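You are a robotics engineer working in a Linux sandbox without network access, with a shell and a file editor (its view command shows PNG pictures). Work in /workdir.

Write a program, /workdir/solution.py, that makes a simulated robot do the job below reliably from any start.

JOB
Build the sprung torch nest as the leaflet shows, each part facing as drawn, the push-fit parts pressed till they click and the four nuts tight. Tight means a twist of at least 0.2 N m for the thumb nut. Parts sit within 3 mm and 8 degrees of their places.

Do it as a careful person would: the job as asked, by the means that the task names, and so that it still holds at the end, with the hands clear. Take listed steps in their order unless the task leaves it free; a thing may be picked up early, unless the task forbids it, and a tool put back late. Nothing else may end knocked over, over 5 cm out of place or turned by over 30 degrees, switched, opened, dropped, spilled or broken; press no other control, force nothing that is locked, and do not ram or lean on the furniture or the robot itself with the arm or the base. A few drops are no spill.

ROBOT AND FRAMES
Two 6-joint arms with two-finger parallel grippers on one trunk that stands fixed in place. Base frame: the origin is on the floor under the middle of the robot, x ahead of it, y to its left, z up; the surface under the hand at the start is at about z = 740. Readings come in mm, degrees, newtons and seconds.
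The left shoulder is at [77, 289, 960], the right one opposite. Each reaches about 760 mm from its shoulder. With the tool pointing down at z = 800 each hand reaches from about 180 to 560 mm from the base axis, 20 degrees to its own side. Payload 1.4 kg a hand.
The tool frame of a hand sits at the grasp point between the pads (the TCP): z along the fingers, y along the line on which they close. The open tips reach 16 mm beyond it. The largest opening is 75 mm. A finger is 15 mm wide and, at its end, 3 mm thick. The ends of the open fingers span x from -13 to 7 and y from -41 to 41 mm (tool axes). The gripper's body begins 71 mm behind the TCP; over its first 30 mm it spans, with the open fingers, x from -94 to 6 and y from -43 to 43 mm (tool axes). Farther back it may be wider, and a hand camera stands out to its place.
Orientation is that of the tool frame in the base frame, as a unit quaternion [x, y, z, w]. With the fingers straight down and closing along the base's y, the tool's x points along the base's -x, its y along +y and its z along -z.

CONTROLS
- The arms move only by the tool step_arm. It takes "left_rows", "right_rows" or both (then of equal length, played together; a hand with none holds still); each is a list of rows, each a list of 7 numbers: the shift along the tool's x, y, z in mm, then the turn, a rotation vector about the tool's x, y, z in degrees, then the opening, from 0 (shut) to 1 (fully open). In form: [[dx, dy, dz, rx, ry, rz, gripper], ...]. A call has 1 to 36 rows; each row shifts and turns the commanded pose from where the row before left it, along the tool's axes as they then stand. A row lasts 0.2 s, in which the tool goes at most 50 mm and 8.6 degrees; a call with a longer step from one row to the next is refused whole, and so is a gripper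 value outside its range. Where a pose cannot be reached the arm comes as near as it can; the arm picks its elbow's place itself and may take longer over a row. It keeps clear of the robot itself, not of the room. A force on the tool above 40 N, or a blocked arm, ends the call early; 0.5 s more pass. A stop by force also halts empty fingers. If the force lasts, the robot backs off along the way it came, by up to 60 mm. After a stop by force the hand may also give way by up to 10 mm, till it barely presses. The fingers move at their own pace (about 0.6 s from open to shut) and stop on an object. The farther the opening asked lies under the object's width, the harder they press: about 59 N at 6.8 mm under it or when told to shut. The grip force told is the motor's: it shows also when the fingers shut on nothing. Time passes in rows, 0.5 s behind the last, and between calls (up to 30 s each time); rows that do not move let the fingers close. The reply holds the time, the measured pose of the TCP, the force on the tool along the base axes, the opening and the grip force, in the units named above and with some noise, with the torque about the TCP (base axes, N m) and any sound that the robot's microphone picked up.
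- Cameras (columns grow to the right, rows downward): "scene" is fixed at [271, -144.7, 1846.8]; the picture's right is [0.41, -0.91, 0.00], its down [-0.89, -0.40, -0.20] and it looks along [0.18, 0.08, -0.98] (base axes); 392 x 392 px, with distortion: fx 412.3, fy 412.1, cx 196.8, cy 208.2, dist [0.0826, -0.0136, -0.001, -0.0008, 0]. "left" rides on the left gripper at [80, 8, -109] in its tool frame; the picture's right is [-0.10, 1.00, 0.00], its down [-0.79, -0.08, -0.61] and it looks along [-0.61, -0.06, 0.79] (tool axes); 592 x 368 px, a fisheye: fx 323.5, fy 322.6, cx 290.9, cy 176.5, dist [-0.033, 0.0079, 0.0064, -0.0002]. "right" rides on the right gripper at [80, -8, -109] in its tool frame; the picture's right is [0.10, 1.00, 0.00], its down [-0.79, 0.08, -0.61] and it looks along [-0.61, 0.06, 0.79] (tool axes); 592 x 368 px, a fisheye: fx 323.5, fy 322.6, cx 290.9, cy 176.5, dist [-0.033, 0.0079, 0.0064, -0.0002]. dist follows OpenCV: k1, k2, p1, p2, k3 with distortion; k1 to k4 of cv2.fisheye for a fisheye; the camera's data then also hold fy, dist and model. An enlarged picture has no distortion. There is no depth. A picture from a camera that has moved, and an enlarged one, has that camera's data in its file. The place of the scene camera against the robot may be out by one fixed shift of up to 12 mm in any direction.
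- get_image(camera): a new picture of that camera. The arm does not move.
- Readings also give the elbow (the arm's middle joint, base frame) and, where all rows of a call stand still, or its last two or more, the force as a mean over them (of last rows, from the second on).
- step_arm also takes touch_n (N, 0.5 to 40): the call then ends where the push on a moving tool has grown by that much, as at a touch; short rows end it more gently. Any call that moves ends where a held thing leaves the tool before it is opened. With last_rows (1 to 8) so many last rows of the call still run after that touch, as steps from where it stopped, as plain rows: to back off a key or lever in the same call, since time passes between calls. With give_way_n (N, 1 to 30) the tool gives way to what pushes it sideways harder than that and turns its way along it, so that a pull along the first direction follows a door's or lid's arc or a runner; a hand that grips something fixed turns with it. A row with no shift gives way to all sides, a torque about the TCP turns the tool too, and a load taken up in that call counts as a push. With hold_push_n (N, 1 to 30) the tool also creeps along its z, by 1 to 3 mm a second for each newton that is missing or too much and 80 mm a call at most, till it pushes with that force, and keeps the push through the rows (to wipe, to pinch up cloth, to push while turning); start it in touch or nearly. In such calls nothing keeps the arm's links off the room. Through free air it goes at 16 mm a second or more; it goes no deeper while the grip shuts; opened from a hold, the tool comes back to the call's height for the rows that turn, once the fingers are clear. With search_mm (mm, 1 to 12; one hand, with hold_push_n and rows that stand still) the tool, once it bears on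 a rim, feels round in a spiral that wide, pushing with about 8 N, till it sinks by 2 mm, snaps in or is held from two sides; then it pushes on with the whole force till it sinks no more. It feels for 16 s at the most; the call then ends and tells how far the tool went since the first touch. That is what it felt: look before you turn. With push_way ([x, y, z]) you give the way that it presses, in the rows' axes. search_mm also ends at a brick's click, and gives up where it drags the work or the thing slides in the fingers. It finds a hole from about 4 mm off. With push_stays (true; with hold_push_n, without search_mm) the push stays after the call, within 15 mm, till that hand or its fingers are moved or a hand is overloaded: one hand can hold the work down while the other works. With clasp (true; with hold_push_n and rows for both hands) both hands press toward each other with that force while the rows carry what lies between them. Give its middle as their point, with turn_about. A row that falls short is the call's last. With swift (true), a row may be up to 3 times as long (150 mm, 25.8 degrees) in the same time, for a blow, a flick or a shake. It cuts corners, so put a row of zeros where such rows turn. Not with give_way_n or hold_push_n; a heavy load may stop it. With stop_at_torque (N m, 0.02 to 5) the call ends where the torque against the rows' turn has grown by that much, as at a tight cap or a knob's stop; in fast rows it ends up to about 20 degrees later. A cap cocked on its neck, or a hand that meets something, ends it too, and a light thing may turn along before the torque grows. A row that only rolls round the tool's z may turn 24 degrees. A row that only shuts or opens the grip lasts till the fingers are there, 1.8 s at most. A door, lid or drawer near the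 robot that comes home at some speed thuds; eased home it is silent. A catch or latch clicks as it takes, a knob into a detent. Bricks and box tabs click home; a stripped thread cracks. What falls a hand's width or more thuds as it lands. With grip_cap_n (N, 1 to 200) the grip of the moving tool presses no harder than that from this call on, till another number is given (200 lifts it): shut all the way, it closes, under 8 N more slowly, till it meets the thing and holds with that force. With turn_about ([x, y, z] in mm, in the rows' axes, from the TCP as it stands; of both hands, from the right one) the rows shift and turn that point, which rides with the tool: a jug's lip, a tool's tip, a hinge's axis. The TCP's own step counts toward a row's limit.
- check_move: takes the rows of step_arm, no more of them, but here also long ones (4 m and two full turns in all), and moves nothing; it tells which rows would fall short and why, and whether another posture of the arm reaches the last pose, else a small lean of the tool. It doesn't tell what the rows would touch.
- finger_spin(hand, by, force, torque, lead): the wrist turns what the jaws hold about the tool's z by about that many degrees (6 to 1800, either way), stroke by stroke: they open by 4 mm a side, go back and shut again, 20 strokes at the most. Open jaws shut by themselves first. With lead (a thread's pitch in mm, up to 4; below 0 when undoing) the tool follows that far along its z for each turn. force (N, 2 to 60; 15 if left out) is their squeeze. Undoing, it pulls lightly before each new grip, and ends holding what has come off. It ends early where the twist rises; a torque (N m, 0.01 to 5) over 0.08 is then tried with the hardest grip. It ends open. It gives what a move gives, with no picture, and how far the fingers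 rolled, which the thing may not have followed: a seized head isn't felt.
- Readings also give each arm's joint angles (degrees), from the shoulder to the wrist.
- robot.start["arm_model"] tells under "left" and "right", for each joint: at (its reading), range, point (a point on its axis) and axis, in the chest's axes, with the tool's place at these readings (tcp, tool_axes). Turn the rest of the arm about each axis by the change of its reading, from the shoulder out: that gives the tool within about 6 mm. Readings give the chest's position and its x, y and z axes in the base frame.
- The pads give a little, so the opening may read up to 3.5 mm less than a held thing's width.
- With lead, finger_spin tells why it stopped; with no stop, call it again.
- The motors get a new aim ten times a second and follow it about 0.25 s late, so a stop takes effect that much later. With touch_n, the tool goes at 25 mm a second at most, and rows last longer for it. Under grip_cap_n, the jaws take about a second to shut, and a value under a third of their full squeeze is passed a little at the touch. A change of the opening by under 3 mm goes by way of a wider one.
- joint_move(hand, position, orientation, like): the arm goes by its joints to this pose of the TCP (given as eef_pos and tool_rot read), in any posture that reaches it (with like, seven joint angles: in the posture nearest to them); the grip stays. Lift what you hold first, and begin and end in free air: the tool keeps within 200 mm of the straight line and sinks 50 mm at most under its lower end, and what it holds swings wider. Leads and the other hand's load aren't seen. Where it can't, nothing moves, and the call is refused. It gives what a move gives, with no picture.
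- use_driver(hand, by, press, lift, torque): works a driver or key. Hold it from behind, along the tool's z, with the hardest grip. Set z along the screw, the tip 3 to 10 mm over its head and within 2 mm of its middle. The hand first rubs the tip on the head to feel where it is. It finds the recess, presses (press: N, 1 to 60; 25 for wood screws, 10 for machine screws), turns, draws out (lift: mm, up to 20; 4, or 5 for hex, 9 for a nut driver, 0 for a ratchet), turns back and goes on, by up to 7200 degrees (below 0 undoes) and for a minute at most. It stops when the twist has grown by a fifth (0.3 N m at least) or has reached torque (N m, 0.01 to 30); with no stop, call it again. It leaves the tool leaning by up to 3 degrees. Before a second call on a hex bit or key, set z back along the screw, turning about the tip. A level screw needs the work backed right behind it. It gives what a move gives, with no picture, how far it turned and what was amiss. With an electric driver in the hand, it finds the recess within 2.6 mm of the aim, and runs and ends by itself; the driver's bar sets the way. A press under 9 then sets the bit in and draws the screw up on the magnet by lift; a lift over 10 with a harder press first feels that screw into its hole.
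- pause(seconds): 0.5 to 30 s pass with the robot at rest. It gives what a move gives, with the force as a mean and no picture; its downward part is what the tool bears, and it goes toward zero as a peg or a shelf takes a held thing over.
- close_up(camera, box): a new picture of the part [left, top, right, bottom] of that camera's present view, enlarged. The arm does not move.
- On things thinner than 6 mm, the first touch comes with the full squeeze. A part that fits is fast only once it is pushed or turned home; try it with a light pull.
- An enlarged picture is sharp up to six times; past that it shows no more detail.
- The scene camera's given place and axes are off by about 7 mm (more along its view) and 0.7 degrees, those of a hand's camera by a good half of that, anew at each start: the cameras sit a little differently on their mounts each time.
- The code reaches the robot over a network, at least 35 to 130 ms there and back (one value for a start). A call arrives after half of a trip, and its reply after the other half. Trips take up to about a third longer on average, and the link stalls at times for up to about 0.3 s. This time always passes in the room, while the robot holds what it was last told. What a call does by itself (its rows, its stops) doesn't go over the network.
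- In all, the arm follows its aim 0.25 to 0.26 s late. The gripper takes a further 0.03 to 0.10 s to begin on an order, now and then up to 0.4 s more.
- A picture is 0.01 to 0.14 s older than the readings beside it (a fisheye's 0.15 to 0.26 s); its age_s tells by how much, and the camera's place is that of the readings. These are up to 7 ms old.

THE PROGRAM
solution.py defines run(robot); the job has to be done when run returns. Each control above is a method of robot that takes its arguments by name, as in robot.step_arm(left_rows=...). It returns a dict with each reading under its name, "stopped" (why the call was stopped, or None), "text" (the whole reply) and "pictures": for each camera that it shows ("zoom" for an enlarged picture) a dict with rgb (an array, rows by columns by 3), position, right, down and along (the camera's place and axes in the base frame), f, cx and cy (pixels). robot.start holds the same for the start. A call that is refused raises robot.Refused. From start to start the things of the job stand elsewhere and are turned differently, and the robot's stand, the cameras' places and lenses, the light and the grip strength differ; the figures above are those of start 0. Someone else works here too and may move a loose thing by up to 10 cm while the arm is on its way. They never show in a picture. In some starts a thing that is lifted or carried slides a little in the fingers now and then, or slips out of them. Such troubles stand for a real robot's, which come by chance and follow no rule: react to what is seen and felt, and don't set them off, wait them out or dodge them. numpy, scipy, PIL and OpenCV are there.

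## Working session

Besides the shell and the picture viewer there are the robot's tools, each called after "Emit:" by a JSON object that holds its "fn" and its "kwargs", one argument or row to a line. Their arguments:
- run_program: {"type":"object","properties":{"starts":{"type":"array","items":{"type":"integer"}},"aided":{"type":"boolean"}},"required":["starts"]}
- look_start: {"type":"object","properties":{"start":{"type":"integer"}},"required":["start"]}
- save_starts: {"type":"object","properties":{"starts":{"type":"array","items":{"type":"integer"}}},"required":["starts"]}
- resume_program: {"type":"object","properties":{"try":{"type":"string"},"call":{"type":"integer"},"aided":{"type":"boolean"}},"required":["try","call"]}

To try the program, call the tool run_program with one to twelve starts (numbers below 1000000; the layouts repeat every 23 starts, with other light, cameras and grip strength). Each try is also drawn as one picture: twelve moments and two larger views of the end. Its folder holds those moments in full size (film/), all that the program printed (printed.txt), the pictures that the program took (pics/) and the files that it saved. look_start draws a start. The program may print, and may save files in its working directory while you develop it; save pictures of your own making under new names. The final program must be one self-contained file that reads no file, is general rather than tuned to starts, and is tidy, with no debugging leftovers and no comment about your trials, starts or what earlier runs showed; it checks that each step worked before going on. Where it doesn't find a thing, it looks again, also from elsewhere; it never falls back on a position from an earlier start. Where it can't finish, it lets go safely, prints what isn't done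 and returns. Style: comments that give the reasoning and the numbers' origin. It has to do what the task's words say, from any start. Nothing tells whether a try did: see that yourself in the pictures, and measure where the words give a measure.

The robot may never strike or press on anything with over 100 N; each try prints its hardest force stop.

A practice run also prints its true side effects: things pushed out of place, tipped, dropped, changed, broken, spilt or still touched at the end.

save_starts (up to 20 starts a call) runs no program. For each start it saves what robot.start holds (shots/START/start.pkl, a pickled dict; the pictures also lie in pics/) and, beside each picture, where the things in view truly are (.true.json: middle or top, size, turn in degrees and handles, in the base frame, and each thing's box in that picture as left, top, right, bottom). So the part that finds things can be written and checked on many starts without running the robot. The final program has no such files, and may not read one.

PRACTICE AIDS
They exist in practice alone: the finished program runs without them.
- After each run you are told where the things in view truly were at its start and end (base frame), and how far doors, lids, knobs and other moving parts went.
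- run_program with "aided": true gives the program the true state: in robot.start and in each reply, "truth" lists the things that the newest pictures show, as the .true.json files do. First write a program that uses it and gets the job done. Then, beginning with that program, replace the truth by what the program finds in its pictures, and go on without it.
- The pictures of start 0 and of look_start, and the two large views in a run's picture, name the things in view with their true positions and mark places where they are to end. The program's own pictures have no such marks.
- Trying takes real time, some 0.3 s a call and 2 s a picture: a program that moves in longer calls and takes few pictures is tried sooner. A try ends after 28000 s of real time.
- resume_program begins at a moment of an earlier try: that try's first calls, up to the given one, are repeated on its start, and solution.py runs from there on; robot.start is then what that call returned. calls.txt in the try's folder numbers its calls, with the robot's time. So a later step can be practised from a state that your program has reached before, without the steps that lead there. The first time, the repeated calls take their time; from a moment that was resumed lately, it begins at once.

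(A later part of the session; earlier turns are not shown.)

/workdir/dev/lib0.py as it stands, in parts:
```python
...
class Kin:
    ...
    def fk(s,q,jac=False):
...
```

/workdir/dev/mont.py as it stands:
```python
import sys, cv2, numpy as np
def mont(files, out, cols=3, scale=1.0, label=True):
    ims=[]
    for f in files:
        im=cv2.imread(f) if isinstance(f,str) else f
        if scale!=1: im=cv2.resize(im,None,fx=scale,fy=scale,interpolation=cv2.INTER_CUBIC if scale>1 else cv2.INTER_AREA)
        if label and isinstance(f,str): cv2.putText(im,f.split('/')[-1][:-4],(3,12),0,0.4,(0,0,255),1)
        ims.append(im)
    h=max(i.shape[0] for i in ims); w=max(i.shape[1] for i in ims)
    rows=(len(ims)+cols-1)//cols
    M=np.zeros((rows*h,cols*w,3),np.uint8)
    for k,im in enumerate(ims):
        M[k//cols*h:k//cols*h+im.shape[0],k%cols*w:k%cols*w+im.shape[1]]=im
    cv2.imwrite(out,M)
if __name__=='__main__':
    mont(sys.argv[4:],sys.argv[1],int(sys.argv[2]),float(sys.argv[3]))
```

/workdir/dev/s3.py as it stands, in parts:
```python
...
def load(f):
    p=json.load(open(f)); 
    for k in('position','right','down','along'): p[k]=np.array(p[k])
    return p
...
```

View /workdir/v/a.png

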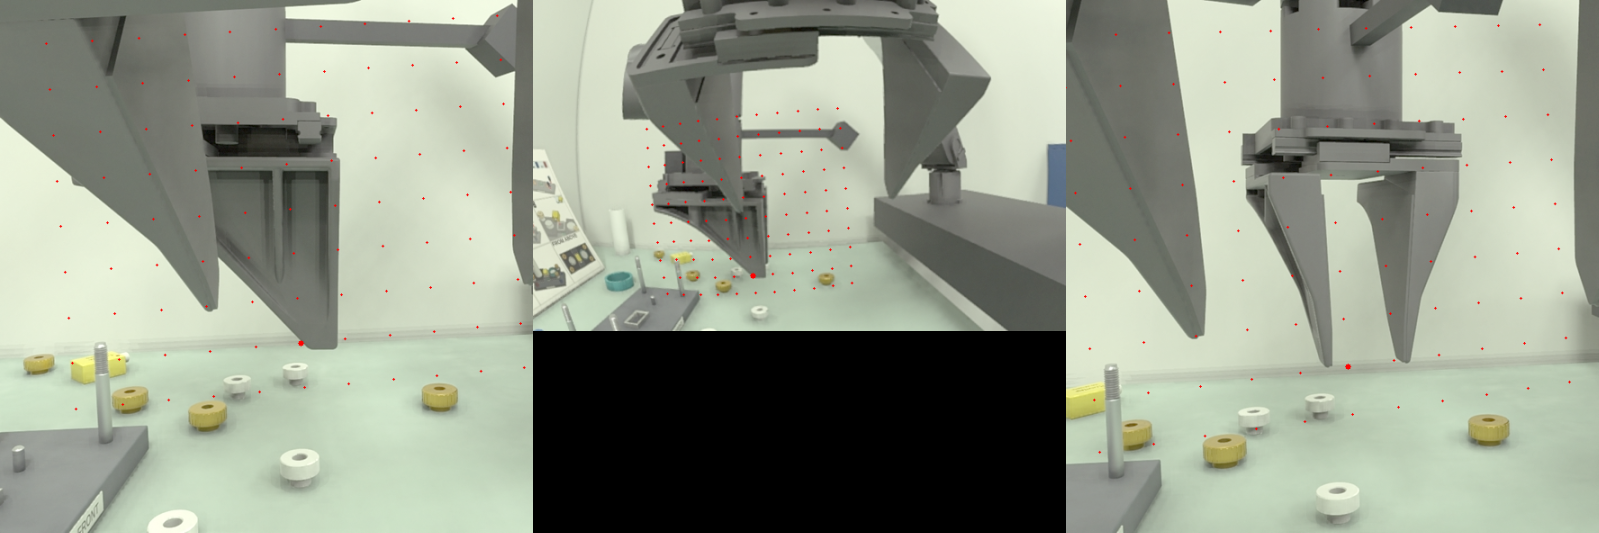

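```bash
mkdir -p /workdir/src; cd /workdir; cat > src/10_geom.py <<'E'
import itertools
import math

import cv2
import numpy as np
from scipy.spatial import ConvexHull
from scipy.spatial.transform import Rotation

cv2.setNumThreads(1)

TABLE = 740.0                       # height of the bench, from the task
UP = np.array([0.0, 0.0, 1.0])


# ---------------------------------------------------------------- poses (4 x 4, mm)

def turn(v):
    """Rotation matrix of a rotation vector in radians."""
    return cv2.Rodrigues(np.asarray(v, float))[0]


def unturn(R):
    """Rotation vector in radians of a rotation matrix."""
    return Rotation.from_matrix(R[:3, :3]).as_rotvec()


def pose(p=(0, 0, 0), R=None, yaw=0.0):
    T = np.eye(4)
    T[:3, :3] = turn(UP * math.radians(yaw)) if R is None else R
    T[:3, 3] = p
    return T


def inv(T):
    return pose(-T[:3, :3].T @ T[:3, 3], T[:3, :3].T)


def apply(T, P):
    return np.asarray(P, float) @ T[:3, :3].T + T[:3, 3]


def nudge(x):
    """Pose of six numbers: a shift, then a rotation vector."""
    return pose(x[:3], turn(x[3:]))


def six(T):
    return np.r_[T[:3, 3], unturn(T)]


def shifted(T, d):
    return pose(T[:3, 3] + d, T[:3, :3])


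def yaw_of(T):
    return math.degrees(math.atan2(T[1, 0], T[0, 0]))


def lean_of(T):
    return math.degrees(math.acos(np.clip(T[2, 2], -1, 1)))


def wrap(a, period=360.0):
    return (a + period / 2) % period - period / 2


def unit(v):
    return v / np.maximum(np.linalg.norm(v, axis=-1, keepdims=True), 1e-9)


def norm(v):
    return float(np.linalg.norm(v))


def attitude(heading, tilt):
    """Tool axes with the closing line level: the camera looks toward heading, and the
    fingers swing from straight down by tilt toward that heading (degrees)."""
    return turn(UP * math.radians(heading)) @ turn([0, -math.radians(tilt), 0]) @ np.diag([-1.0, 1, -1])
E
cat > src/20_shape.py <<'E'
# ---------------------------------------------------------------- shapes

class Shape:
    """A rigid thing as convex solids, which hide and obstruct, and the edges that a picture shows.
    An edge's tone says whether its inner side is brighter (1), darker (-1) or either (0)."""
    STEP = 0.4                      # mm between edge points, one pixel of a hand camera at the fingers

    def __init__(self):
        self.solids, self.sides, self.corners = [], [], np.zeros((0, 3))
        self.edges = np.zeros((0, 11))          # point, direction, inward, tone, weight

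    def hull(self, points):
        points = np.array(points, float)
        self.solids.append(np.unique(np.round(ConvexHull(points).equations, 5), axis=0))
        self.corners = np.vstack([self.corners, points])
        return self

    def block(self, x0, x1, y0, y1, z0, z1):
        return self.hull(list(itertools.product((x0, x1), (y0, y1), (z0, z1))))

    def drum(self, r, z0, z1, x=0.0, y=0.0, weight=1.0):
        a = np.arange(16) * math.pi / 8
        if weight:
            self.sides.append((x, y, r, z0, z1, weight))
        return self.hull([(x + r * c, y + r * s, z) for c, s in zip(np.cos(a), np.sin(a)) for z in (z0, z1)])

    def _add(self, P, D, N, tone, weight):
        rest = np.tile([tone, weight], (len(P), 1))
        self.edges = np.vstack([self.edges, np.c_[P, np.broadcast_to(D, P.shape), np.broadcast_to(N, P.shape), rest]])
        return self

    def line(self, a, b, inward=(0, 0, 0), tone=0, weight=1.0, trim=1.0):
        a, b = np.array(a, float), np.array(b, float)
        s = np.arange(trim, norm(b - a) - trim, self.STEP)[:, None]
        return self._add(a + s * unit(b - a), unit(b - a), inward, tone, weight)

    def loop(self, xy, z, tone=0, weight=1.0, trim=1.0, inward=None):
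        """A level outline through corners given anticlockwise."""
        for a, b in zip(xy, xy[1:] + xy[:1]):
            self.line((*a, z), (*b, z), inward or unit(np.array([a[1] - b[1], b[0] - a[0], 0.0])), tone, weight, trim)
        return self

    def circle(self, r, z, x=0.0, y=0.0, tone=0, weight=1.0):
        a = np.linspace(0, 2 * math.pi, int(2 * math.pi * r / self.STEP), endpoint=False)
        out = np.c_[np.cos(a), np.sin(a), 0 * a]
        return self._add([x, y, z] + r * out, np.cross(UP, out), -out, tone, weight)

    def outline(self, eye):
        """All edges as seen from eye: the fixed ones and the flanks of the drums."""
        rows = [self.edges]
        for x, y, r, z0, z1, weight in self.sides:
            d = math.hypot(eye[0] - x, eye[1] - y)
            if d > 1.2 * r:
                z = np.arange(z0 + 0.8, z1 - 0.8, self.STEP)
                for side in (-1, 1):
                    a = math.atan2(eye[1] - y, eye[0] - x) + side * math.acos(r / d)
                    c, s = math.cos(a), math.sin(a)
                    flank = np.tile([x + r * c, y + r * s, 0, 0, 0, 1, -c, -s, 0, 0, weight], (len(z), 1))
                    flank[:, 2] = z
                    rows.append(flank)
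        return np.vstack(rows)

    def hides(self, eye, P, grow=-0.25):
        """Which points lie behind this shape, made larger by grow, as seen from eye."""
        out = np.zeros(len(P), bool)
        for planes in self.solids:
            start = planes[:, :3] @ eye + planes[:, 3] - grow
            rate = (P - eye) @ planes[:, :3].T
            t = -start / np.where(np.abs(rate) < 1e-9, 1e-9, rate)
            enter = np.where(rate < 0, t, 0).max(1)
            leave = np.where(rate >= 0, t, 1).min(1)
            out |= enter < np.minimum(leave, 1)
        return out

    def gap(self, P):
        """Distance of each point from the shape; a little too small beside corners."""
        return np.min([(P @ s[:, :3].T + s[:, 3]).max(-1) for s in self.solids], axis=0)


def rect(hx, hy, x=0.0, y=0.0):
    return [(x - hx, y - hy), (x + hx, y - hy), (x + hx, y + hy), (x - hx, y + hy)]


def gripper_shape(width):
    """The fingers and their slide in the tool frame, as the hand cameras show each other's hand:
    a straight edge at x = 7, a back that slopes away, and a thickness of 2 at the tip, 24 at the root."""
    g = Shape()
    for s in (-1, 1):
        def level(z, back, thick):
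            return [(x, s * (width / 2 + t), z) for x in (7, back) for t in (0, thick)]
        g.hull(level(16, -5, 2) + level(-10, -27, 6.5))
        g.hull(level(-10, -27, 6.5) + level(-50, -62, 22) + level(-66, -92, 24))
    return g.block(-94, 7, -max(44, width / 2 + 24), max(44, width / 2 + 24), -100, -60)
E
cat > src/30_view.py <<'E'
# ---------------------------------------------------------------- pictures and pose fitting

class View:
    """One picture with its lens. Points are in the camera's frame: x right, y down, z along."""

    def __init__(self, pic):
        self.focal = np.array([pic["f"], pic.get("fy", pic["f"])])
        self.centre = np.array([pic["cx"], pic["cy"]])
        self.model, self.dist = pic.get("model"), pic.get("dist")
        self.given = pose(pic["position"], Rotation.from_matrix(np.c_[pic["right"], pic["down"], pic["along"]]).as_matrix())
        self.rgb = cv2.GaussianBlur(pic["rgb"].astype(np.float32), (0, 0), 0.7)
        self.size = np.array(self.rgb.shape[1::-1])
        # Brightness and two colour differences. Colour counts for more, as shadows leave it alone.
        mix = np.array([[0.3, 0.5, 0.2], [1.2, -1.2, 0], [0, -1.2, 1.2]], np.float32)
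        self.tint = cv2.transform(self.rgb, mix)

    def pixel(self, Y):
        if self.model == "fisheye":
            r = np.maximum(np.hypot(Y[..., 0], Y[..., 1]), 1e-9)
            a = np.arctan2(r, Y[..., 2])
            xy = Y[..., :2] * (a * np.polyval([*self.dist[::-1], 1], a * a) / r)[..., None]
        else:
            xy = Y[..., :2] / np.maximum(Y[..., 2:], 1e-3)
            if self.dist is not None:
                k1, k2, p1, p2, k3 = self.dist
                x, y, r2 = xy[..., 0], xy[..., 1], (xy ** 2).sum(-1)
                s = np.polyval([k3, k2, k1, 1], np.minimum(r2, 2))
                xy = np.stack([x * s + 2 * p1 * x * y + p2 * (r2 + 2 * x * x),
                               y * s + p1 * (r2 + 2 * y * y) + 2 * p2 * x * y], -1)
        return xy * self.focal + self.centre

    def ray(self, u):
        """Unit rays of pixels: the lens law undone by iteration."""
        want = (np.asarray(u, float) - self.centre) / self.focal
        xy = want.copy()
        for _ in range(8):
            if self.model == "fisheye":
                a = np.linalg.norm(xy, axis=-1, keepdims=True)
                Y = np.concatenate([xy * np.sinc(a / math.pi), np.cos(a)], -1)
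            else:
                Y = np.concatenate([xy, np.ones_like(xy[..., :1])], -1)
            xy = xy + want - (self.pixel(Y) - self.centre) / self.focal
        return unit(Y)

    def inside(self, u, margin=2):
        return ((u >= margin) & (u <= self.size - 1 - margin)).all(-1)

    @staticmethod
    def sample(image, u):
        flat = u.reshape(-1, 2).astype(np.float32)
        rows = np.vstack([flat, np.zeros((-len(flat) % 512, 2), np.float32)]).reshape(-1, 512, 2)
        out = cv2.remap(image, rows, None, cv2.INTER_LINEAR, borderMode=cv2.BORDER_REPLICATE)
        return out.reshape(-1, *image.shape[2:])[:len(flat)].reshape(*u.shape[:-1], *image.shape[2:])

    def trace(self, shape, T, cover=(), most=500):
        """The visible edge points of a shape at pose T: points, pixels, inward normals, tones, weights.
        cover lists the (shape, pose) of things that may stand in front; they get 1.5 mm of margin."""
        eye = inv(T)[:3, 3]
        E = shape.outline(eye)
        Y = apply(T, E[:, :3])
        keep = (Y[:, 2] > 20) & self.inside(self.pixel(Y), 3)
        E = E[keep][::max(1, keep.sum() // (2 * most))]
        E = E[~shape.hides(eye, E[:, :3])]
        for other, To in cover:
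            E = E[~other.hides(inv(To)[:3, 3], apply(inv(To) @ T, E[:, :3]), 1.5)]
        u = self.pixel(apply(T, E[:, :3]))
        along = self.pixel(apply(T, E[:, :3] + 0.1 * E[:, 3:6])) - u
        n = unit(along)[:, ::-1] * [1, -1]
        n *= np.where(((self.pixel(apply(T, E[:, :3] + 0.1 * E[:, 6:9])) - u) * n).sum(1) < 0, -1, 1)[:, None]
        # An edge seen end on crowds its points together: they count by the length that shows.
        length = np.linalg.norm(along, axis=1)
        weight = E[:, 10] * np.minimum(1, length / max(np.median(length), 1e-9)) if len(E) else length
        return E[:, :3], u, n, E[:, 9], weight

    def contrast(self, u, n, tone, steps):
        """Strength of an edge at each of these steps along each normal, in grey levels a pixel."""
        at = u[:, None] + steps[:, None] * n[:, None]
        slope = (self.sample(self.tint, at + 0.75 * n[:, None]) - self.sample(self.tint, at - 0.75 * n[:, None])) / 1.5
        return np.linalg.norm(slope, axis=-1) * (slope[..., 0] * tone[:, None] >= 0)


class Fit:
    """A fitted pose in the camera's frame, the share of the edges that were found where it puts
    them, and the information matrix of a nudge in the shape's own frame."""

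    def __init__(self, T, share=0.0, info=None):
        self.T, self.share, self.info = T, share, np.zeros((6, 6)) if info is None else info


def refine(views, shape, T, slack, cover=(), reach=4.0, prior=None):
    """Moves a shape till its edges lie on those of the pictures, all from one camera place.
    slack: expected error of the prior pose, three mm and three degrees in the shape's frame.
    reach: how far from the edges T may be, in pixels of the bare camera."""
    prior = T if prior is None else prior
    hold = np.diag(1 / np.r_[slack[:3], np.radians(slack[3:])] ** 2)
    fit = Fit(T)
    for far in [reach * k for k in (1, 0.7, 0.45, 0.3, 0.2) if reach * k > 1] + [1.0, 0.7, 0.7]:
        rows = []
        for view in views:
            P, u, n, tone, weight = view.trace(shape, T, cover)
            if len(P) < 8:
                continue
            zoom = view.focal[0] / views[0].bare
            span = max(2.0, far * zoom)
            steps = np.arange(-span - 0.5, span + 0.6, 0.5)
            g = view.contrast(u, n, tone, steps)
            # The strongest peak wins, with a leaning to near ones; a parabola gives its exact place.
            peak = (g[:, 1:-1] >= g[:, :-2]) & (g[:, 1:-1] > g[:, 2:])
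            vote = np.sqrt(g[:, 1:-1]) * peak * np.exp(-0.7 * (steps[1:-1] / span) ** 2)
            k, i = vote.argmax(1) + 1, np.arange(len(g))
            lo, mid, hi = g[i, k - 1], g[i, k], g[i, k + 1]
            s = steps[k] + 0.25 * (lo - hi) / np.minimum(lo - 2 * mid + hi, -1e-6)
            seen = np.clip((mid - 1.5) / 4, 0, 1) * (vote.max(1) > 0)      # grain reaches about 1.5
            Y = apply(T, P)
            pull = np.stack([((view.pixel(Y + 0.01 * T[:3, a]) - u) * n).sum(1) / 0.01 for a in range(3)], 1)
            # Points of one picture err together, so a whole picture counts as some 40 of them.
            sigma = 0.25 + 0.09 * zoom
            rows.append((np.c_[pull, np.cross(P, pull)] / sigma, s * (seen > 0) / sigma, seen, weight,
                         weight * min(1, 40 / weight.sum()), np.full(len(s), max(1.2, 0.3 * span / sigma))))
        if not rows:
            return Fit(T)
        A, r, seen, weight, count, scale = (np.concatenate(c) for c in zip(*rows))
        off, x = six(inv(prior) @ T), np.zeros(6)
        for _ in range(4):
            w = count * seen / (1 + ((r - A @ x) / scale) ** 2) ** 2
            info = A.T @ (A * w[:, None])
            x = np.linalg.solve(info + hold, A.T @ (w * r) - hold @ off)
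        T = T @ nudge(x)
        fit = Fit(T, float((weight * np.minimum(1, 2 * seen) * (np.abs(r - A @ x) < 2.2)).sum() / weight.sum()), info)
    return fit


def slide(view, shape, T, span, cover=(), best=1):
    """Finds a shape up to span pixels from where T puts it: its outline is slid over the picture.
    Gives the best few poses, each T swung about the camera."""
    _, u, n, tone, weight = view.trace(shape, T, cover, 150)
    if len(u) < 8:
        return [T]
    step = max(1.0, span / 28)
    soft = cv2.GaussianBlur(view.tint, (0, 0), 0.6 * step)
    grid = np.arange(-span, span + 0.1, step)
    d = np.stack(np.meshgrid(grid, grid), -1)
    at = u + d[:, :, None]
    slope = view.sample(soft, at + step * n) - view.sample(soft, at - step * n)
    g = np.linalg.norm(slope, axis=-1) * (slope[..., 0] * tone >= 0)
    score = ((g / (g + 15)) * view.inside(at) * weight).sum(-1).astype(np.float32)
    tops = np.argwhere(score >= cv2.dilate(score, np.ones((5, 5))))
    tops = sorted(tops, key=lambda k: -score[tuple(k)])[:best]
    mid = view.ray(u.mean(0))
    return [pose(R=turn(np.cross(mid, view.ray(u.mean(0) + d[tuple(k)])))) @ T for k in tops]
E
cat > dev/core.py <<'E'
import glob,os,pickle,sys
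_d=os.path.dirname(os.path.abspath(__file__))
for _f in sorted(glob.glob(_d+'/../src/*.py')):
    exec(compile(open(_f).read(),_f,'exec'))
from mont import mont
np.set_printoptions(precision=2,suppress=True,linewidth=170)
def draw(view,items,scale=1,crop=None,flip=True):
    im=np.clip(view.rgb[:,:,::-1],0,255).astype(np.uint8).copy()
    if scale!=1: im=cv2.resize(im,None,fx=scale,fy=scale,interpolation=cv2.INTER_CUBIC)
    for it in items:
        sh,T=it[:2]; cover=it[2] if len(it)>2 else ()
        _,u,n,_,_=view.trace(sh,T,cover,300)
        for x,y in np.round((u+.5)*scale-.5).astype(int): im[y,x]=(255,0,255)
    return im[::-1,::-1].copy() if flip else im
E
cat > dev/cal1.py <<'E'
from core import *
def base_shape(d):
    s=Shape(); H=d['H']
    s.block(-110,110,-52,52,0,H).loop(rect(110-d['bev'],52-d['bev']),H,trim=3).loop(rect(110,52),d['z0'],tone=-1,inward=(0,0,1),trim=3,weight=.5)
    for x,y in rect(110,52): s.line((x,y,0),(x,y,H),trim=2,weight=.5)
    for x,y in rect(d['px'],d['py']):
        s.drum(4,H,d['ph']-2.5,x,y).circle(2.7,d['ph'],x,y,weight=.5)
    for x in(-d['qx'],d['qx']): s.drum(3,H,d['qh']-1,x,0,weight=.5).circle(2.4,d['qh'],x,0)
    s.block(-d['kx'],d['kx'],-d['ky'],d['ky'],H,d['kh']).loop(rect(d['kx'],d['ky']),d['kh'],tone=1,weight=2)
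    return s
D=dict(H=12,bev=0,z0=0,px=85,py=34,ph=78,qx=52,qh=24,kx=17,ky=10,kh=19)
def views(run):
    d=pickle.load(open(f'../runs/{run}/data.pkl','rb')); out=[]
    t=[t for t in d['start']['truth'] if t['name']=='nest base'][0]; B=pose([*t['centre'][:2],740],yaw=t['yaw'])
    for p in d['pics']:
        v=View(p); v.bare=323.5; h=p['cam']; r=p['read']
        tool=pose(r[h+'_eef_pos'],Rotation.from_quat(r[h+'_tool_rot']).as_matrix())
        out.append((v,h,r,[(gripper_shape(r[h+'_gripper_width']+1),inv(v.given)@tool)]))
    return d,B,out
if __name__=='__main__':
  import time
  sh=base_shape(D); res={}
  for run in('007_start1','007_start5'):
    d,B,vs=views(run); ims=[]; res[run]=[]
    for v,h,r,cover in vs:
        t0=time.time(); T0=inv(v.given)@B
        fits=[refine([v],sh,T,[30,30,30,8,8,8],cover,10) for T in slide(v,sh,T0,45,cover,4)]
        f=max(fits,key=lambda f:f.share); res[run].append(f)
        e=six(inv(v.given)@B@inv(f.T))
        print(h[0],'%.2f'%f.share,np.round(e[:3]),np.round(np.degrees(e[3:]),1),'%.1fs'%(time.time()-t0),end=' | ')
        ims.append(draw(v,[(sh,f.T,cover)]))
    mont(ims[::5],'../v/a.png',3,0.9); print()
  pickle.dump({k:[(f.T,f.share,f.info) for f in v] for k,v in res.items()},open('cal1.pkl','wb'))
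E
cd dev; python3 cal1.py
```

```text
r 0.75 [ 3. -7.  5.] [-3.7  0.1  0.7] 0.7s | r 0.70 [ 3. -6.  6.] [-3.5 -0.7 -0.5] 0.6s | r 0.72 [ 4. -5.  5.] [-3.3 -0.7 -1. ] 0.6s | r 0.82 [ 2. -2.  1.] [-2.6 -0.6 -1.7] 0.7s | r 0.83 [ 2. -3.  5.] [-2.3 -1.3 -1.9] 0.6s | r 0.70 [ 6. -5.  8.] [-2.3 -2.2 -2.1] 0.6s | r 0.77 [2. 2. 7.] [-1.2 -1.6 -2. ] 0.6s | r 0.76 [1. 1. 6.] [-1.2 -1.3 -2.4] 0.6s | r 0.64 [ 2. -5.  6.] [-3.4 -0.6 -0.7] 0.7s | r 0.72 [ 0. -4.  3.] [-3.2  0.3  0.7] 0.6s | r 0.67 [ 4. -6.  2.] [-3.4  0.   0.5] 0.6s | r 0.65 [-0. -2.  4.] [-2.6  0.9  1.1] 0.7s | r 0.72 [ 1. -7.  5.] [-3.   1.2  1.3] 0.7s | r 0.69 [-1. -6.  8.] [-3.4  0.6  0.1] 0.6s | r 0.69 [-3. -5.  5.] [-2.7  1.7  0.8] 0.6s | r 0.69 [-0. -8.  0.] [-2.1  1.   2. ] 0.6s | r 0.69 [-1. -9.  1.] [-2.2  1.4  2.3] 0.7s | r 0.67 [-7. -2.  2.] [-0.5  2.9  1.6] 0.6s | r 0.65 [ 2. -7.  2.] [-2.1  0.9  2.1] 0.6s | r 0.71 [ 1. -6. -2.] [-2.3  1.6  2.3] 0.6s | r 0.77 [-1. -8.  4.] [-3.6  0.  -0.9] 0.7s | r 0.81 [ 3. -4.  6.] [-2.7 -1.2 -1.7] 0.6s | r 0.72 [  3. -13.   5.] [-4.  -0.7 -1.2] 0.6s | r 0.74 [ 0. -5.  3.] [-2.8 -0.8 -1.5] 0.5s | r 0.82 [ 7. -6.  8.] [-2.1 -3.  -2.1] 0.4s | r 0.77 [-1. -1.  2.] [-0.6 -0.2 -2.9] 0.5s | l 0.68 [11. -8.  3.] [3.2 0.4 0.2] 0.5s | l 0.73 [ 11. -10.   2.] [3.3 0.4 0.2] 0.6s | l 0.73 [ 8. -9.  3.] [ 2.7 -0.1 -0.4] 0.5s | l 0.67 [ 8. -8.  2.] [ 2.3 -0.4 -1.8] 0.5s | l 0.72 [ 8. -9. -3.] [ 2.  -0.2 -2.5] 0.6s | l 0.79 [10. -7.  5.] [ 3.  -0.1 -0.4] 0.6s | l 0.75 [12. -8.  3.] [ 3.2  0.1 -0.2] 0.7s | l 0.69 [10. -3.  5.] [3.3 0.9 0.9] 0.6s | l 0.60 [15. -6.  9.] [3.7 0.7 0.3] 0.7s | l 0.68 [ 4. -0.  9.] [1.3 2.6 2.2] 0.7s | l 0.81 [12. -7.  6.] [ 1.1 -2.4 -1.5] 0.6s | l 0.78 [ 7. -7.  2.] [ 1.1 -1.  -2.4] 0.6s | 
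r 0.69 [-3.  3.  2.] [ 3.7 -1.2 -1.1] 0.7s | r 0.71 [-8. -3.  1.] [ 3.9 -0.9 -1.4] 0.7s | r 0.69 [-13.  -2.   1.] [ 3.9 -1.  -1.9] 0.7s | r 0.65 [-6.  2.  3.] [ 3.3 -1.3 -2.3] 0.7s | r 0.65 [-1.  1.  0.] [ 3.5 -1.6 -1.5] 0.7s | r 0.70 [-8. -4. -4.] [ 4.2 -0.3  0.3] 0.7s | r 0.68 [-3. -2. -1.] [3.5 0.  0.3] 0.6s | r 0.75 [-3. -8. -7.] [2.5 0.5 0.9] 0.6s | r 0.73 [-7. -5. -7.] [3.6 0.9 1.6] 0.7s | r 0.73 [-0. -2. -3.] [3.1 0.6 0.7] 0.6s | r 0.76 [-2. -3. -4.] [2.6 1.4 1.5] 0.6s | r 0.81 [-4. -9. -5.] [1.7 2.  1.5] 0.7s | r 0.69 [-5. -4. -7.] [2.5 1.7 2.2] 0.6s | r 0.73 [-3. -3. -3.] [3.8 0.3 1.1] 0.7s | r 0.72 [-4. -5. -6.] [2.9 0.5 1. ] 0.6s | r 0.78 [-5. -3. -4.] [3.9 0.1 0.5] 0.7s | r 0.80 [-1. -5. -1.] [2.9 0.6 0.8] 0.6s | r 0.65 [-13.   1.   1.] [ 3.3 -1.4 -1.5] 0.4s | r 0.68 [-14.   6.   2.] [ 3.5 -1.5 -2.2] 0.6s | r 0.67 [-11.   5.   3.] [ 3.4 -2.1 -2. ] 0.6s | r 0.69 [-7.  3.  2.] [ 2.  -1.2 -1.8] 0.6s | r 0.75 [-7.  4.  1.] [ 3.2 -0.8 -1.6] 0.6s | r 0.75 [-17. -12.  14.] [ 0.3  0.4 -1.5] 0.5s | r 0.70 [-12.   0.  -4.] [ 6.3 -3.4 -2.5] 0.6s | r 0.72 [-0. -1. -2.] [ 2.3 -1.4  0.2] 0.5s | r 0.77 [-4.  3. -4.] [ 3.  -0.3  0.3] 0.5s | l 0.61 [-2. -1.  2.] [1.5 0.8 1.3] 0.6s | l 0.76 [ 0. -6. -2.] [ 0.9 -0.7  1.3] 0.7s | l 0.70 [ 4. -3.  3.] [ 1.1 -0.4  0.3] 0.7s | l 0.79 [ 2. -2.  5.] [ 0.8 -0.8  0.4] 0.7s | l 0.79 [ 1. -3.  4.] [ 0.6 -0.6  0.7] 0.6s | l 0.79 [ 3. -7.  2.] [ 0.6 -0.4  0.8] 0.6s | l 0.71 [ 2. -3.  2.] [ 1.1 -0.5  0.9] 0.6s | l 0.69 [ 0. -3.  2.] [1.  0.1 1.1] 0.6s | l 0.90 [ 4. -3.  6.] [-0.6 -1.3  0.3] 0.6s | l 0.73 [ 1. -5.  1.] [-0.6 -0.4  0.5] 0.6s | l 0.82 [ 0. -4. -0.] [-0.5 -0.4  0.7] 0.6s | l 0.82 [ 0. -5. -3.] [-0.1 -0.4  0.5] 0.6s | 
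```

View /workdir/v/a.png

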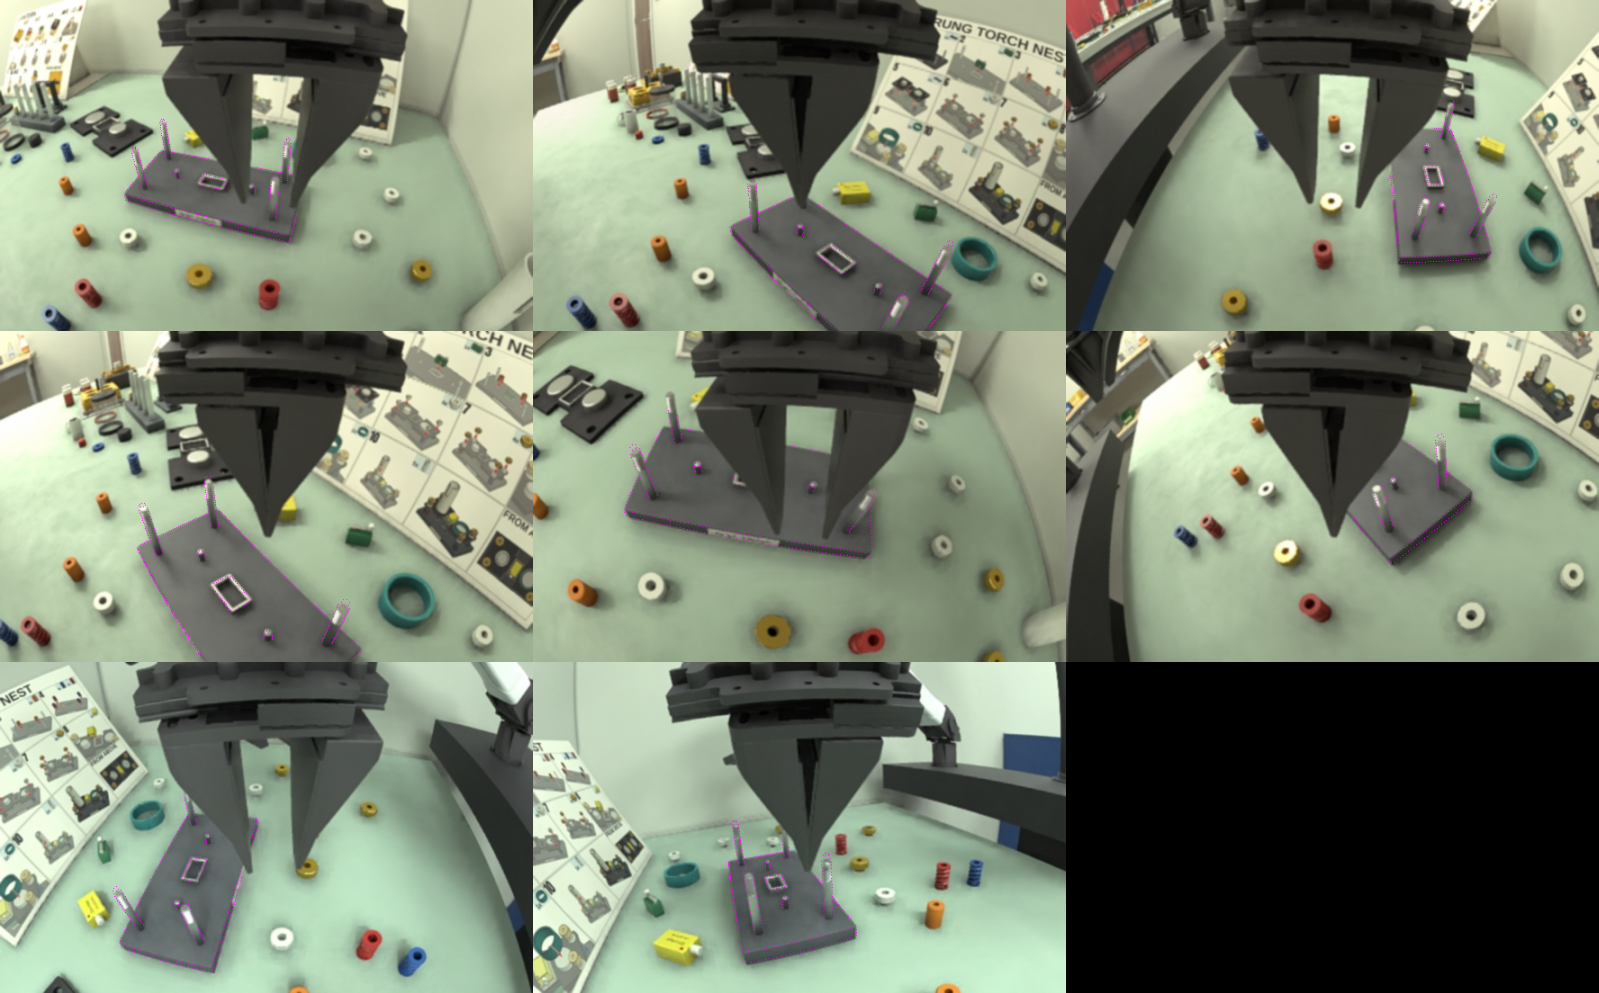

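```bash
cd /workdir/dev; cat > dims.py <<'E'
from core import *
def dimfit(make,D,free,obs,iters=4,far=1.2,slack=(30,30,30,8,8,8),sig=2.0):
    """obs: list of [views,T,cover,(slack,prior)]; joint least squares for the dimensions"""
    D=dict(D); D0=dict(D)
    for it in range(iters):
        sh=make(D); alts=[make({**D,k:D[k]+1e-5}) for k in free]
        H=np.eye(len(free))/sig**2; g=np.array([(D0[k]-D[k])/sig**2 for k in free]); shares=[]
        for o in obs:
            sl,pr=(o[3],o[4]) if len(o)>3 else (slack,None)
            f=refine(o[0],sh,o[1],sl,o[2],2.0,pr); o[1]=T=f.T; shares.append(f.share); AA=[];rr=[];ww=[]
            for v in o[0]:
                P,u,n,tone,w=v.trace(sh,T,o[2]); 
                dP=[v.trace(a,T,o[2])[0] for a in alts]
                if any(len(x)!=len(P) for x in dP) or len(P)<8: continue
                zoom=v.focal[0]/323.5; span=max(2,far*zoom); steps=np.arange(-span-.5,span+.6,.25); G=v.contrast(u,n,tone,steps)
                peak=(G[:,1:-1]>=G[:,:-2])&(G[:,1:-1]>G[:,2:]); vote=np.sqrt(G[:,1:-1])*peak*np.exp(-.7*(steps[1:-1]/span)**2); k=vote.argmax(1)+1
                s=steps[k]; seen=np.clip((G[np.arange(len(k)),k]-1.5)/4,0,1)*(vote.max(1)>0); sg=.25+.09*zoom
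                Y=apply(T,P); pull=np.stack([((v.pixel(Y+.01*T[:3,a])-u)*n).sum(1)/.01 for a in range(3)],1)
                AA.append(np.c_[pull,np.cross(P,pull),np.stack([((x-P)*pull).sum(1)/1e-5 for x in dP],1)]/sg); rr.append(s/sg); ww.append(w*seen/(1+(s/sg/2.5)**2)**2*min(1,100/w.sum()))
            if not AA: continue
            A=np.vstack(AA); r=np.concatenate(rr); w=np.concatenate(ww); N=A.T@(A*w[:,None]); b=A.T@(w*r)
            hold=np.diag(1/np.r_[sl[:3],np.radians(sl[3:])]**2); N[:6,:6]+=hold
            if pr is not None: b[:6]-=hold@six(inv(pr)@T)
            K=np.linalg.solve(N[:6,:6],N[:6,6:]); H+=N[6:,6:]-N[6:,:6]@K; g+=b[6:]-K.T@b[:6]
        x=np.linalg.solve(H,g)
        for k,dx in zip(free,x): D[k]+=dx
    sd=np.sqrt(np.diag(np.linalg.inv(H)))
    print('share %.2f'%np.mean(shares),' '.join('%s=%.2f(%.2f)'%(k,D[k],e) for k,e in zip(free,sd)))
    return D
E
cat > cal2.py <<'E'
from cal1 import *
from dims import dimfit
res=pickle.load(open('cal1.pkl','rb')); obs=[]
for run in res:
    d,B,vs=views(run)
    for (v,h,r,cover),(T,s,_) in zip(vs,res[run]): obs.append([[v],T,cover])
D2=dimfit(base_shape,D,[k for k in D if k not in('bev',)],obs,8,2.0)
sh=base_shape(D2); k=0; out={}
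for run in res:
    d,B,vs=views(run); out[run]=[]
    for (v,h,r,cover) in vs:
        f=refine([v],sh,obs[k][1],[30,30,30,8,8,8],cover,3); k+=1; out[run].append((f.T,f.share,f.info))
pickle.dump(out,open('cal2.pkl','wb'))
E
python3 cal2.py
cat > cal3.py <<'E'
from cal1 import *
from lib0 import Kin,J
from scipy.optimize import least_squares
res=pickle.load(open('cal2.pkl','rb'))
for run in res:
    d,B,vs=views(run)
    for hand in('right','left'):
        K=Kin(d['start'],hand); data=[]
        for (v,h,r,cover),(T,s,info) in zip(vs,res[run]):
            if h==hand: data.append((np.radians(np.array(r[h+'_joint angles'])[J]),inv(cover[0][1]),T,info))
        def model(x,q,M,mode):
            p,R,Jc,P=K.fk(q,True); dq=np.radians(x[6:12]).copy()
            if mode>=1:
                # gravity torque of a mass near the gripper and one in the forearm
                com=p+R@[-44,0,-110]; tau=np.array([np.cross(com-P[i],[0,0,-1])@Jc[3:,i] for i in range(6)])/300
                dq+=np.radians(x[15:21])*tau
            if mode>=2: dq+=np.radians(x[21:27])*np.tanh(tau*20)
            p,R=K.fk(q+dq); return pose(p,R)@M@nudge(np.r_[x[:3],np.radians(x[3:6])])
        for mode in (0,1,2):
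            def resid(x,raw=False):
                Bx=B@pose([x[12],x[13],0],yaw=x[14]); o=[]
                for q,M,T,info in data:
                    C=model(x,q,M,mode)
                    if raw: e=six(inv(C)@Bx@inv(T)); o.append(np.r_[e[:3],np.degrees(e[3:])])
                    else:
                        e=six(inv(T)@inv(C)@Bx); o.append(np.linalg.cholesky(np.linalg.inv(np.linalg.inv(info)+np.diag([.3,.3,.3,.001,.001,.001])**2)).T@e)
                if raw: return np.array(o)
                return np.r_[np.concatenate(o),x/np.r_[4,4,4,.5,.5,.5,[3]*6,.4,.4,.4,[2]*6,[1]*6]]
            s=least_squares(resid,np.zeros(27),loss='soft_l1'); e=resid(s.x,True)
            print(run,hand,mode,'cost %.0f'%s.cost,'med err',np.median(np.abs(e),0),'\n   mount',s.x[:6],'dq',s.x[6:12],'base',s.x[12:15],'flex',s.x[15:21] if mode else '','play',s.x[21:] if mode>1 else '')
E
python3 cal3.py
```

```text
share 0.82 H=12.34(0.89) z0=-2.44(0.89) px=86.13(0.03) py=34.05(0.02) ph=78.47(0.89) qx=52.11(0.07) qh=24.83(0.89) kx=17.70(0.04) ky=10.00(0.00) kh=19.79(0.89)
007_start1 right 0 cost 178 med err [0.8  0.99 0.69 0.11 0.17 0.14] 
   mount [-1.45 -0.07  0.06 -0.93  0.09  0.17] dq [-0.1   0.11  0.37 -3.01 -0.14 -0.4 ] base [-0.17  9.27  0.06] flex  play 
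007_start1 right 1 cost 148 med err [0.47 1.06 0.53 0.12 0.15 0.1 ] 
   mount [-1.4  -1.62  1.29 -0.97  0.1   0.17] dq [ 0.05 -1.91  2.09 -3.17 -0.12 -0.38] base [-0.15  6.08  0.19] flex [-0.    0.87 -0.94  1.54  1.67  0.  ] play 
007_start1 right 2 cost 148 med err [0.47 1.05 0.51 0.13 0.16 0.1 ] 
   mount [-1.39 -1.53  1.15 -0.97  0.1   0.17] dq [ 0.05 -1.75  2.02 -3.19 -0.12 -0.37] base [-0.15  5.94  0.19] flex [-0.    0.88 -1.02  1.89  1.58  0.  ] play [ 0.   -0.17  0.19 -0.06 -0.   -0.  ]
007_start1 left 0 cost 105 med err [0.49 1.59 0.97 0.08 0.06 0.09] 
   mount [ 6.67  0.81 -0.02  0.35  0.31  0.11] dq [-0.02  0.81  0.45  1.96  0.69 -0.41] base [-0.62 -9.18 -0.01] flex  play 
007_start1 left 1 cost 87 med err [0.84 0.94 0.8  0.16 0.07 0.14] 
   mount [ 7.79  1.57  0.28  0.26  0.14 -0.  ] dq [-0.24  2.08 -2.27  2.26  0.95 -0.53] base [-0.55 -3.63  0.05] flex [ 0.   -0.13  1.17  1.26 -2.66 -0.  ] play 
007_start1 left 2 cost 86 med err [0.91 0.93 0.83 0.16 0.06 0.13] 
   mount [ 7.96  1.69  0.24  0.27  0.14 -0.  ] dq [-0.24  1.98 -2.24  2.29  0.97 -0.52] base [-0.54 -3.25  0.06] flex [ 0.   -0.15  1.26  1.25 -1.75 -0.  ] play [ 0.    0.19 -0.2  -0.03 -0.12 -0.01]
007_start5 right 0 cost 378 med err [0.98 1.26 0.7  0.15 0.18 0.13] 
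   mount [ 1.24  1.85 -7.39  0.23 -0.32 -0.24] dq [-0.02  0.55  1.14  1.94  1.17  0.16] base [  0.18 -13.76  -0.33] flex  play 
007_start5 right 1 cost 349 med err [0.64 1.28 0.65 0.25 0.17 0.14] 
   mount [ 1.13 -4.55 -0.92 -0.06 -0.3  -0.25] dq [ 0.07 -1.22  2.14  3.09  1.16  0.25] base [  0.18 -15.39  -0.34] flex [-0.    0.7  -1.85  5.52  8.33 -0.  ] play 
007_start5 right 2 cost 332 med err [0.83 1.19 0.72 0.2  0.15 0.1 ] 
   mount [ 0.88 -4.77 -0.8  -0.06 -0.32 -0.25] dq [ 0.06 -1.06  1.65  3.14  1.14  0.28] base [  0.17 -15.15  -0.39] flex [ 0.    0.69 -1.62  4.06 -0.1   0.  ] play [ 0.   -0.11  0.16  0.27  0.53 -0.  ]
007_start5 left 0 cost 94 med err [0.68 1.33 0.66 0.06 0.16 0.14] 
   mount [ 1.82  1.81 -1.71  0.17  0.41  0.28] dq [-0.25  0.39  0.62  0.1  -0.75 -1.78] base [-0.16 -0.15 -0.4 ] flex  play 
007_start5 left 1 cost 86 med err [0.66 0.95 0.57 0.07 0.15 0.11] 
   mount [ 2.12  2.08 -2.53  0.18  0.35  0.23] dq [-0.21  0.17 -0.96  0.   -0.65 -1.85] base [-0.08 -0.05 -0.51] flex [ 0.    0.13  1.88 -1.2  -1.04  0.  ] play 
007_start5 left 2 cost 86 med err [0.66 0.91 0.63 0.08 0.14 0.11] 
   mount [ 1.99  2.22 -2.55  0.22  0.35  0.24] dq [-0.21  0.14 -0.86  0.04 -0.66 -1.8 ] base [-0.09 -0.07 -0.46] flex [ 0.    0.13  1.93 -0.99 -0.51  0.  ] play [ 0.    0.02 -0.09 -0.14 -0.08  0.01]
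```

```bash
cd /workdir/dev; cat > cal3.py <<'E'
from cal1 import *
from lib0 import Kin,J
from scipy.optimize import least_squares
res=pickle.load(open('cal2.pkl','rb'))
for run in res:
    d,B,vs=views(run)
    for hand in('right','left'):
        K=Kin(d['start'],hand); data=[]
        for (v,h,r,cover),(T,s,info) in zip(vs,res[run]):
            if h==hand:
                q=np.radians(np.array(r[h+'_joint angles'])[J]); p,R,Jc,P=K.fk(q,True)
                com=p+R@[-44,0,-110]; tau=np.array([np.cross(com-P[i],[0,0,-1])@Jc[3:,i] for i in range(6)])/300
                p=np.array(r[h+'_eef_pos'])
                data.append((p,R,Jc,tau,inv(cover[0][1]),T,np.linalg.cholesky(np.linalg.inv(np.linalg.inv(info)+np.diag([.3,.3,.3,.001,.001,.001])**2)).T))
        for mode in ('tool','joint+shift','joint+scale','joint+scale+flex','split'):
            def resid(x,raw=False):
                Bx=B@pose([x[12],x[13],0],yaw=x[14]); o=[]
                for p,R,Jc,tau,M,T,L in data:
                    dq=np.radians(x[6:12]+(x[15:21]*tau if 'flex' in mode else 0))
                    e=Jc@dq
                    if mode=='tool': e=np.r_[x[21:24],R@np.radians(x[9:12])]
                    if 'shift' in mode: e[:3]+=x[21:24]
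                    if 'scale' in mode: e[:3]*=1+x[24]
                    if mode=='split': e[:3]=Jc[:3]@np.radians(x[15:21])
                    C=pose(p+e[:3],turn(e[3:])@R)@M@nudge(np.r_[x[:3],np.radians(x[3:6])])
                    e=six(inv(T)@inv(C)@Bx)
                    o.append(np.r_[e[:3],np.degrees(e[3:])] if raw else L@e)
                if raw: return np.array(o)
                return np.r_[np.sign(np.concatenate(o))*np.sqrt(2*4*(np.sqrt(1+np.concatenate(o)**2/4)-1)),x/np.r_[3,3,3,.4,.4,.4,[3]*6,.3,.3,.3,[2]*6,[10]*3,1]]
            s=least_squares(resid,np.zeros(25)+1e-3); e=resid(s.x,True)
            print(run[-1],hand[0],mode,'cost %.0f'%s.cost,'med',np.median(np.abs(e),0),'mount',s.x[:6].round(1),'dq',s.x[6:12].round(1),s.x[15:21].round(1) if 'flex' in mode or mode=='split' else '',s.x[21:].round(1))
E
python3 cal3.py
```

```text
1 r tool cost 1368 med [1.11 0.59 2.79 1.45 0.7  0.12] mount [-2.3  3.9 -8.3 -0.1 -0.1 -0.1] dq [ 0.  -0.  -0.  -0.7 -2.1 -0.1]  [ 7.5  7.5 -6.2  0. ]
1 r joint+shift cost 221 med [1.19 0.5  0.67 0.12 0.14 0.13] mount [-1.8  0.5 -0.1 -0.9  0.2  0.1] dq [-0.2  0.1  0.1 -2.8 -0.1 -0.4]  [-9.8  0.3 -1.2  0. ]
1 r joint+scale cost 234 med [0.72 0.44 0.72 0.1  0.13 0.14] mount [-1.5  1.  -1.5 -0.9  0.1  0.1] dq [ 0.4  2.1 -0.2 -4.5 -0.2 -0.2]  [ 0.   0.   0.  -0.8]
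1 r joint+scale+flex cost 207 med [0.78 0.53 0.43 0.19 0.13 0.15] mount [-1.8  1.6 -2.  -0.8  0.2  0.1] dq [ 0.5 -1.1  4.  -4.7 -0.1 -0.1] [ 0.   0.9 -2.2  0.9 -1.1 -0. ] [ 0.   0.   0.  -0.6]
1 r split cost 202 med [0.64 0.33 0.92 0.13 0.1  0.12] mount [-3.1  1.1 -1.5 -0.9  0.3  0.3] dq [-0.1 -0.9 -0.9 -0.9 -0.1 -0.8] [ 0.4  0.6 -0.2 -0.8  0.2  1.1] [0. 0. 0. 0.]
1 l tool cost 584 med [2.32 1.55 1.35 0.95 0.62 0.14] mount [ 7.7  4.9  2.5 -0.2  0.3  0. ] dq [-0.   0.  -0.  -0.2  3.  -0. ]  [ -2.9  11.2 -15.8   0. ]
1 l joint+shift cost 113 med [1.15 0.44 0.78 0.2  0.06 0.07] mount [ 5.8  0.6 -1.   0.2  0.3 -0.1] dq [-0.2  0.4 -0.1  3.   0.8 -0.8]  [10.1 -3.9 -5.8  0. ]
1 l joint+scale cost 188 med [1.87 1.22 1.16 0.1  0.07 0.09] mount [ 8.   0.7 -0.2  0.3  0.3 -0.1] dq [-0.6  1.2  1.6  0.3  0.9 -0.6]  [ 0.   0.   0.  -0.4]
1 l joint+scale+flex cost 134 med [1.76 0.84 0.33 0.09 0.11 0.1 ] mount [ 7.8 -0.2  0.6  0.1  0.1 -0.2] dq [-0.6  2.4 -3.3  2.   1.1 -0.9] [-0.  -0.1  2.4  1.  -1.7 -0. ] [ 0.   0.   0.  -0.3]
1 l split cost 186 med [1.91 1.3  1.19 0.1  0.07 0.09] mount [6.5 0.4 0.1 0.2 0.2 0. ] dq [-0.6  1.1  1.1  1.1  0.8 -0.6] [-0.3  0.6  1.   0.1  0.9 -2.4] [0. 0. 0. 0.]
5 r tool cost 1973 med [2.55 2.08 3.23 1.84 0.66 0.21] mount [ 1.9 10.  -6.7 -0.4 -0.   0.1] dq [ 0.  -0.   0.   1.2  2.9 -0.8]  [ -3.9 -15.5 -19.1   0. ]
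5 r joint+shift cost 544 med [1.48 0.75 0.82 0.16 0.13 0.14] mount [ 1.3  4.4 -9.3  0.2 -0.4 -0.2] dq [ 0.3 -0.2 -0.8  4.5  1.2  0.2]  [ 15.4  -2.9 -16.6   0. ]
5 r joint+scale cost 865 med [2.14 1.34 1.49 0.18 0.12 0.14] mount [ 0.2  4.8 -7.1  0.3 -0.3 -0.2] dq [-0.8  1.7  0.1  1.7  1.1 -0. ]  [ 0.   0.   0.  -0.2]
5 r joint+scale+flex cost 715 med [2.05 1.24 0.38 0.13 0.17 0.12] mount [-0.4  2.  -3.5  0.2 -0.2 -0.1] dq [-0.6  3.3 -4.3  3.2  1.3 -0. ] [ 0.  -0.8  2.6  1.2  1.5 -0. ] [ 0.  0.  0. -0.]
5 r split cost 857 med [1.99 1.42 1.25 0.17 0.11 0.14] mount [ 1.2  5.2 -6.9  0.4 -0.2 -0.3] dq [-1.2  1.1  1.2  1.1  1.1  0.1] [-1.3  1.5 -0.1  1.7 -0.9 -1. ] [0. 0. 0. 0.]
5 l tool cost 340 med [0.93 1.19 1.42 0.53 0.43 0.1 ] mount [ 4.9  0.8 -0.2 -0.1  0.2  0. ] dq [-0.   0.   0.  -0.1  0.5  1.1]  [-6.2  1.3 -7.1  0. ]
5 l joint+shift cost 140 med [0.82 1.06 0.75 0.24 0.09 0.12] mount [ 1.6  1.8 -2.6  0.1  0.3  0.2] dq [-0.8  0.   0.7  0.3 -0.8 -2. ]  [-1.8 -5.7 -2.6  0. ]
5 l joint+scale cost 144 med [0.69 0.86 0.59 0.23 0.12 0.13] mount [ 1.4  3.  -2.3  0.2  0.4  0.3] dq [-0.3  0.4  0.3  0.2 -0.8 -1.8]  [0.  0.  0.  0.5]
5 l joint+scale+flex cost 138 med [1.   0.9  0.34 0.23 0.08 0.11] mount [ 1.7  2.6 -2.7  0.2  0.3  0.2] dq [-0.2  0.5 -0.6  0.1 -0.7 -1.8] [-0.  -0.   1.2 -0.9 -1.1  0. ] [0.  0.  0.  0.2]
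5 l split cost 128 med [1.04 0.58 0.46 0.14 0.06 0.09] mount [ 2.6  2.2 -3.1  0.   0.3  0.2] dq [-0.8  0.4  0.4  0.4 -0.6 -2.1] [-0.4  0.4  0.9 -0.2 -1.7 -0.8] [0. 0. 0. 0.]
```

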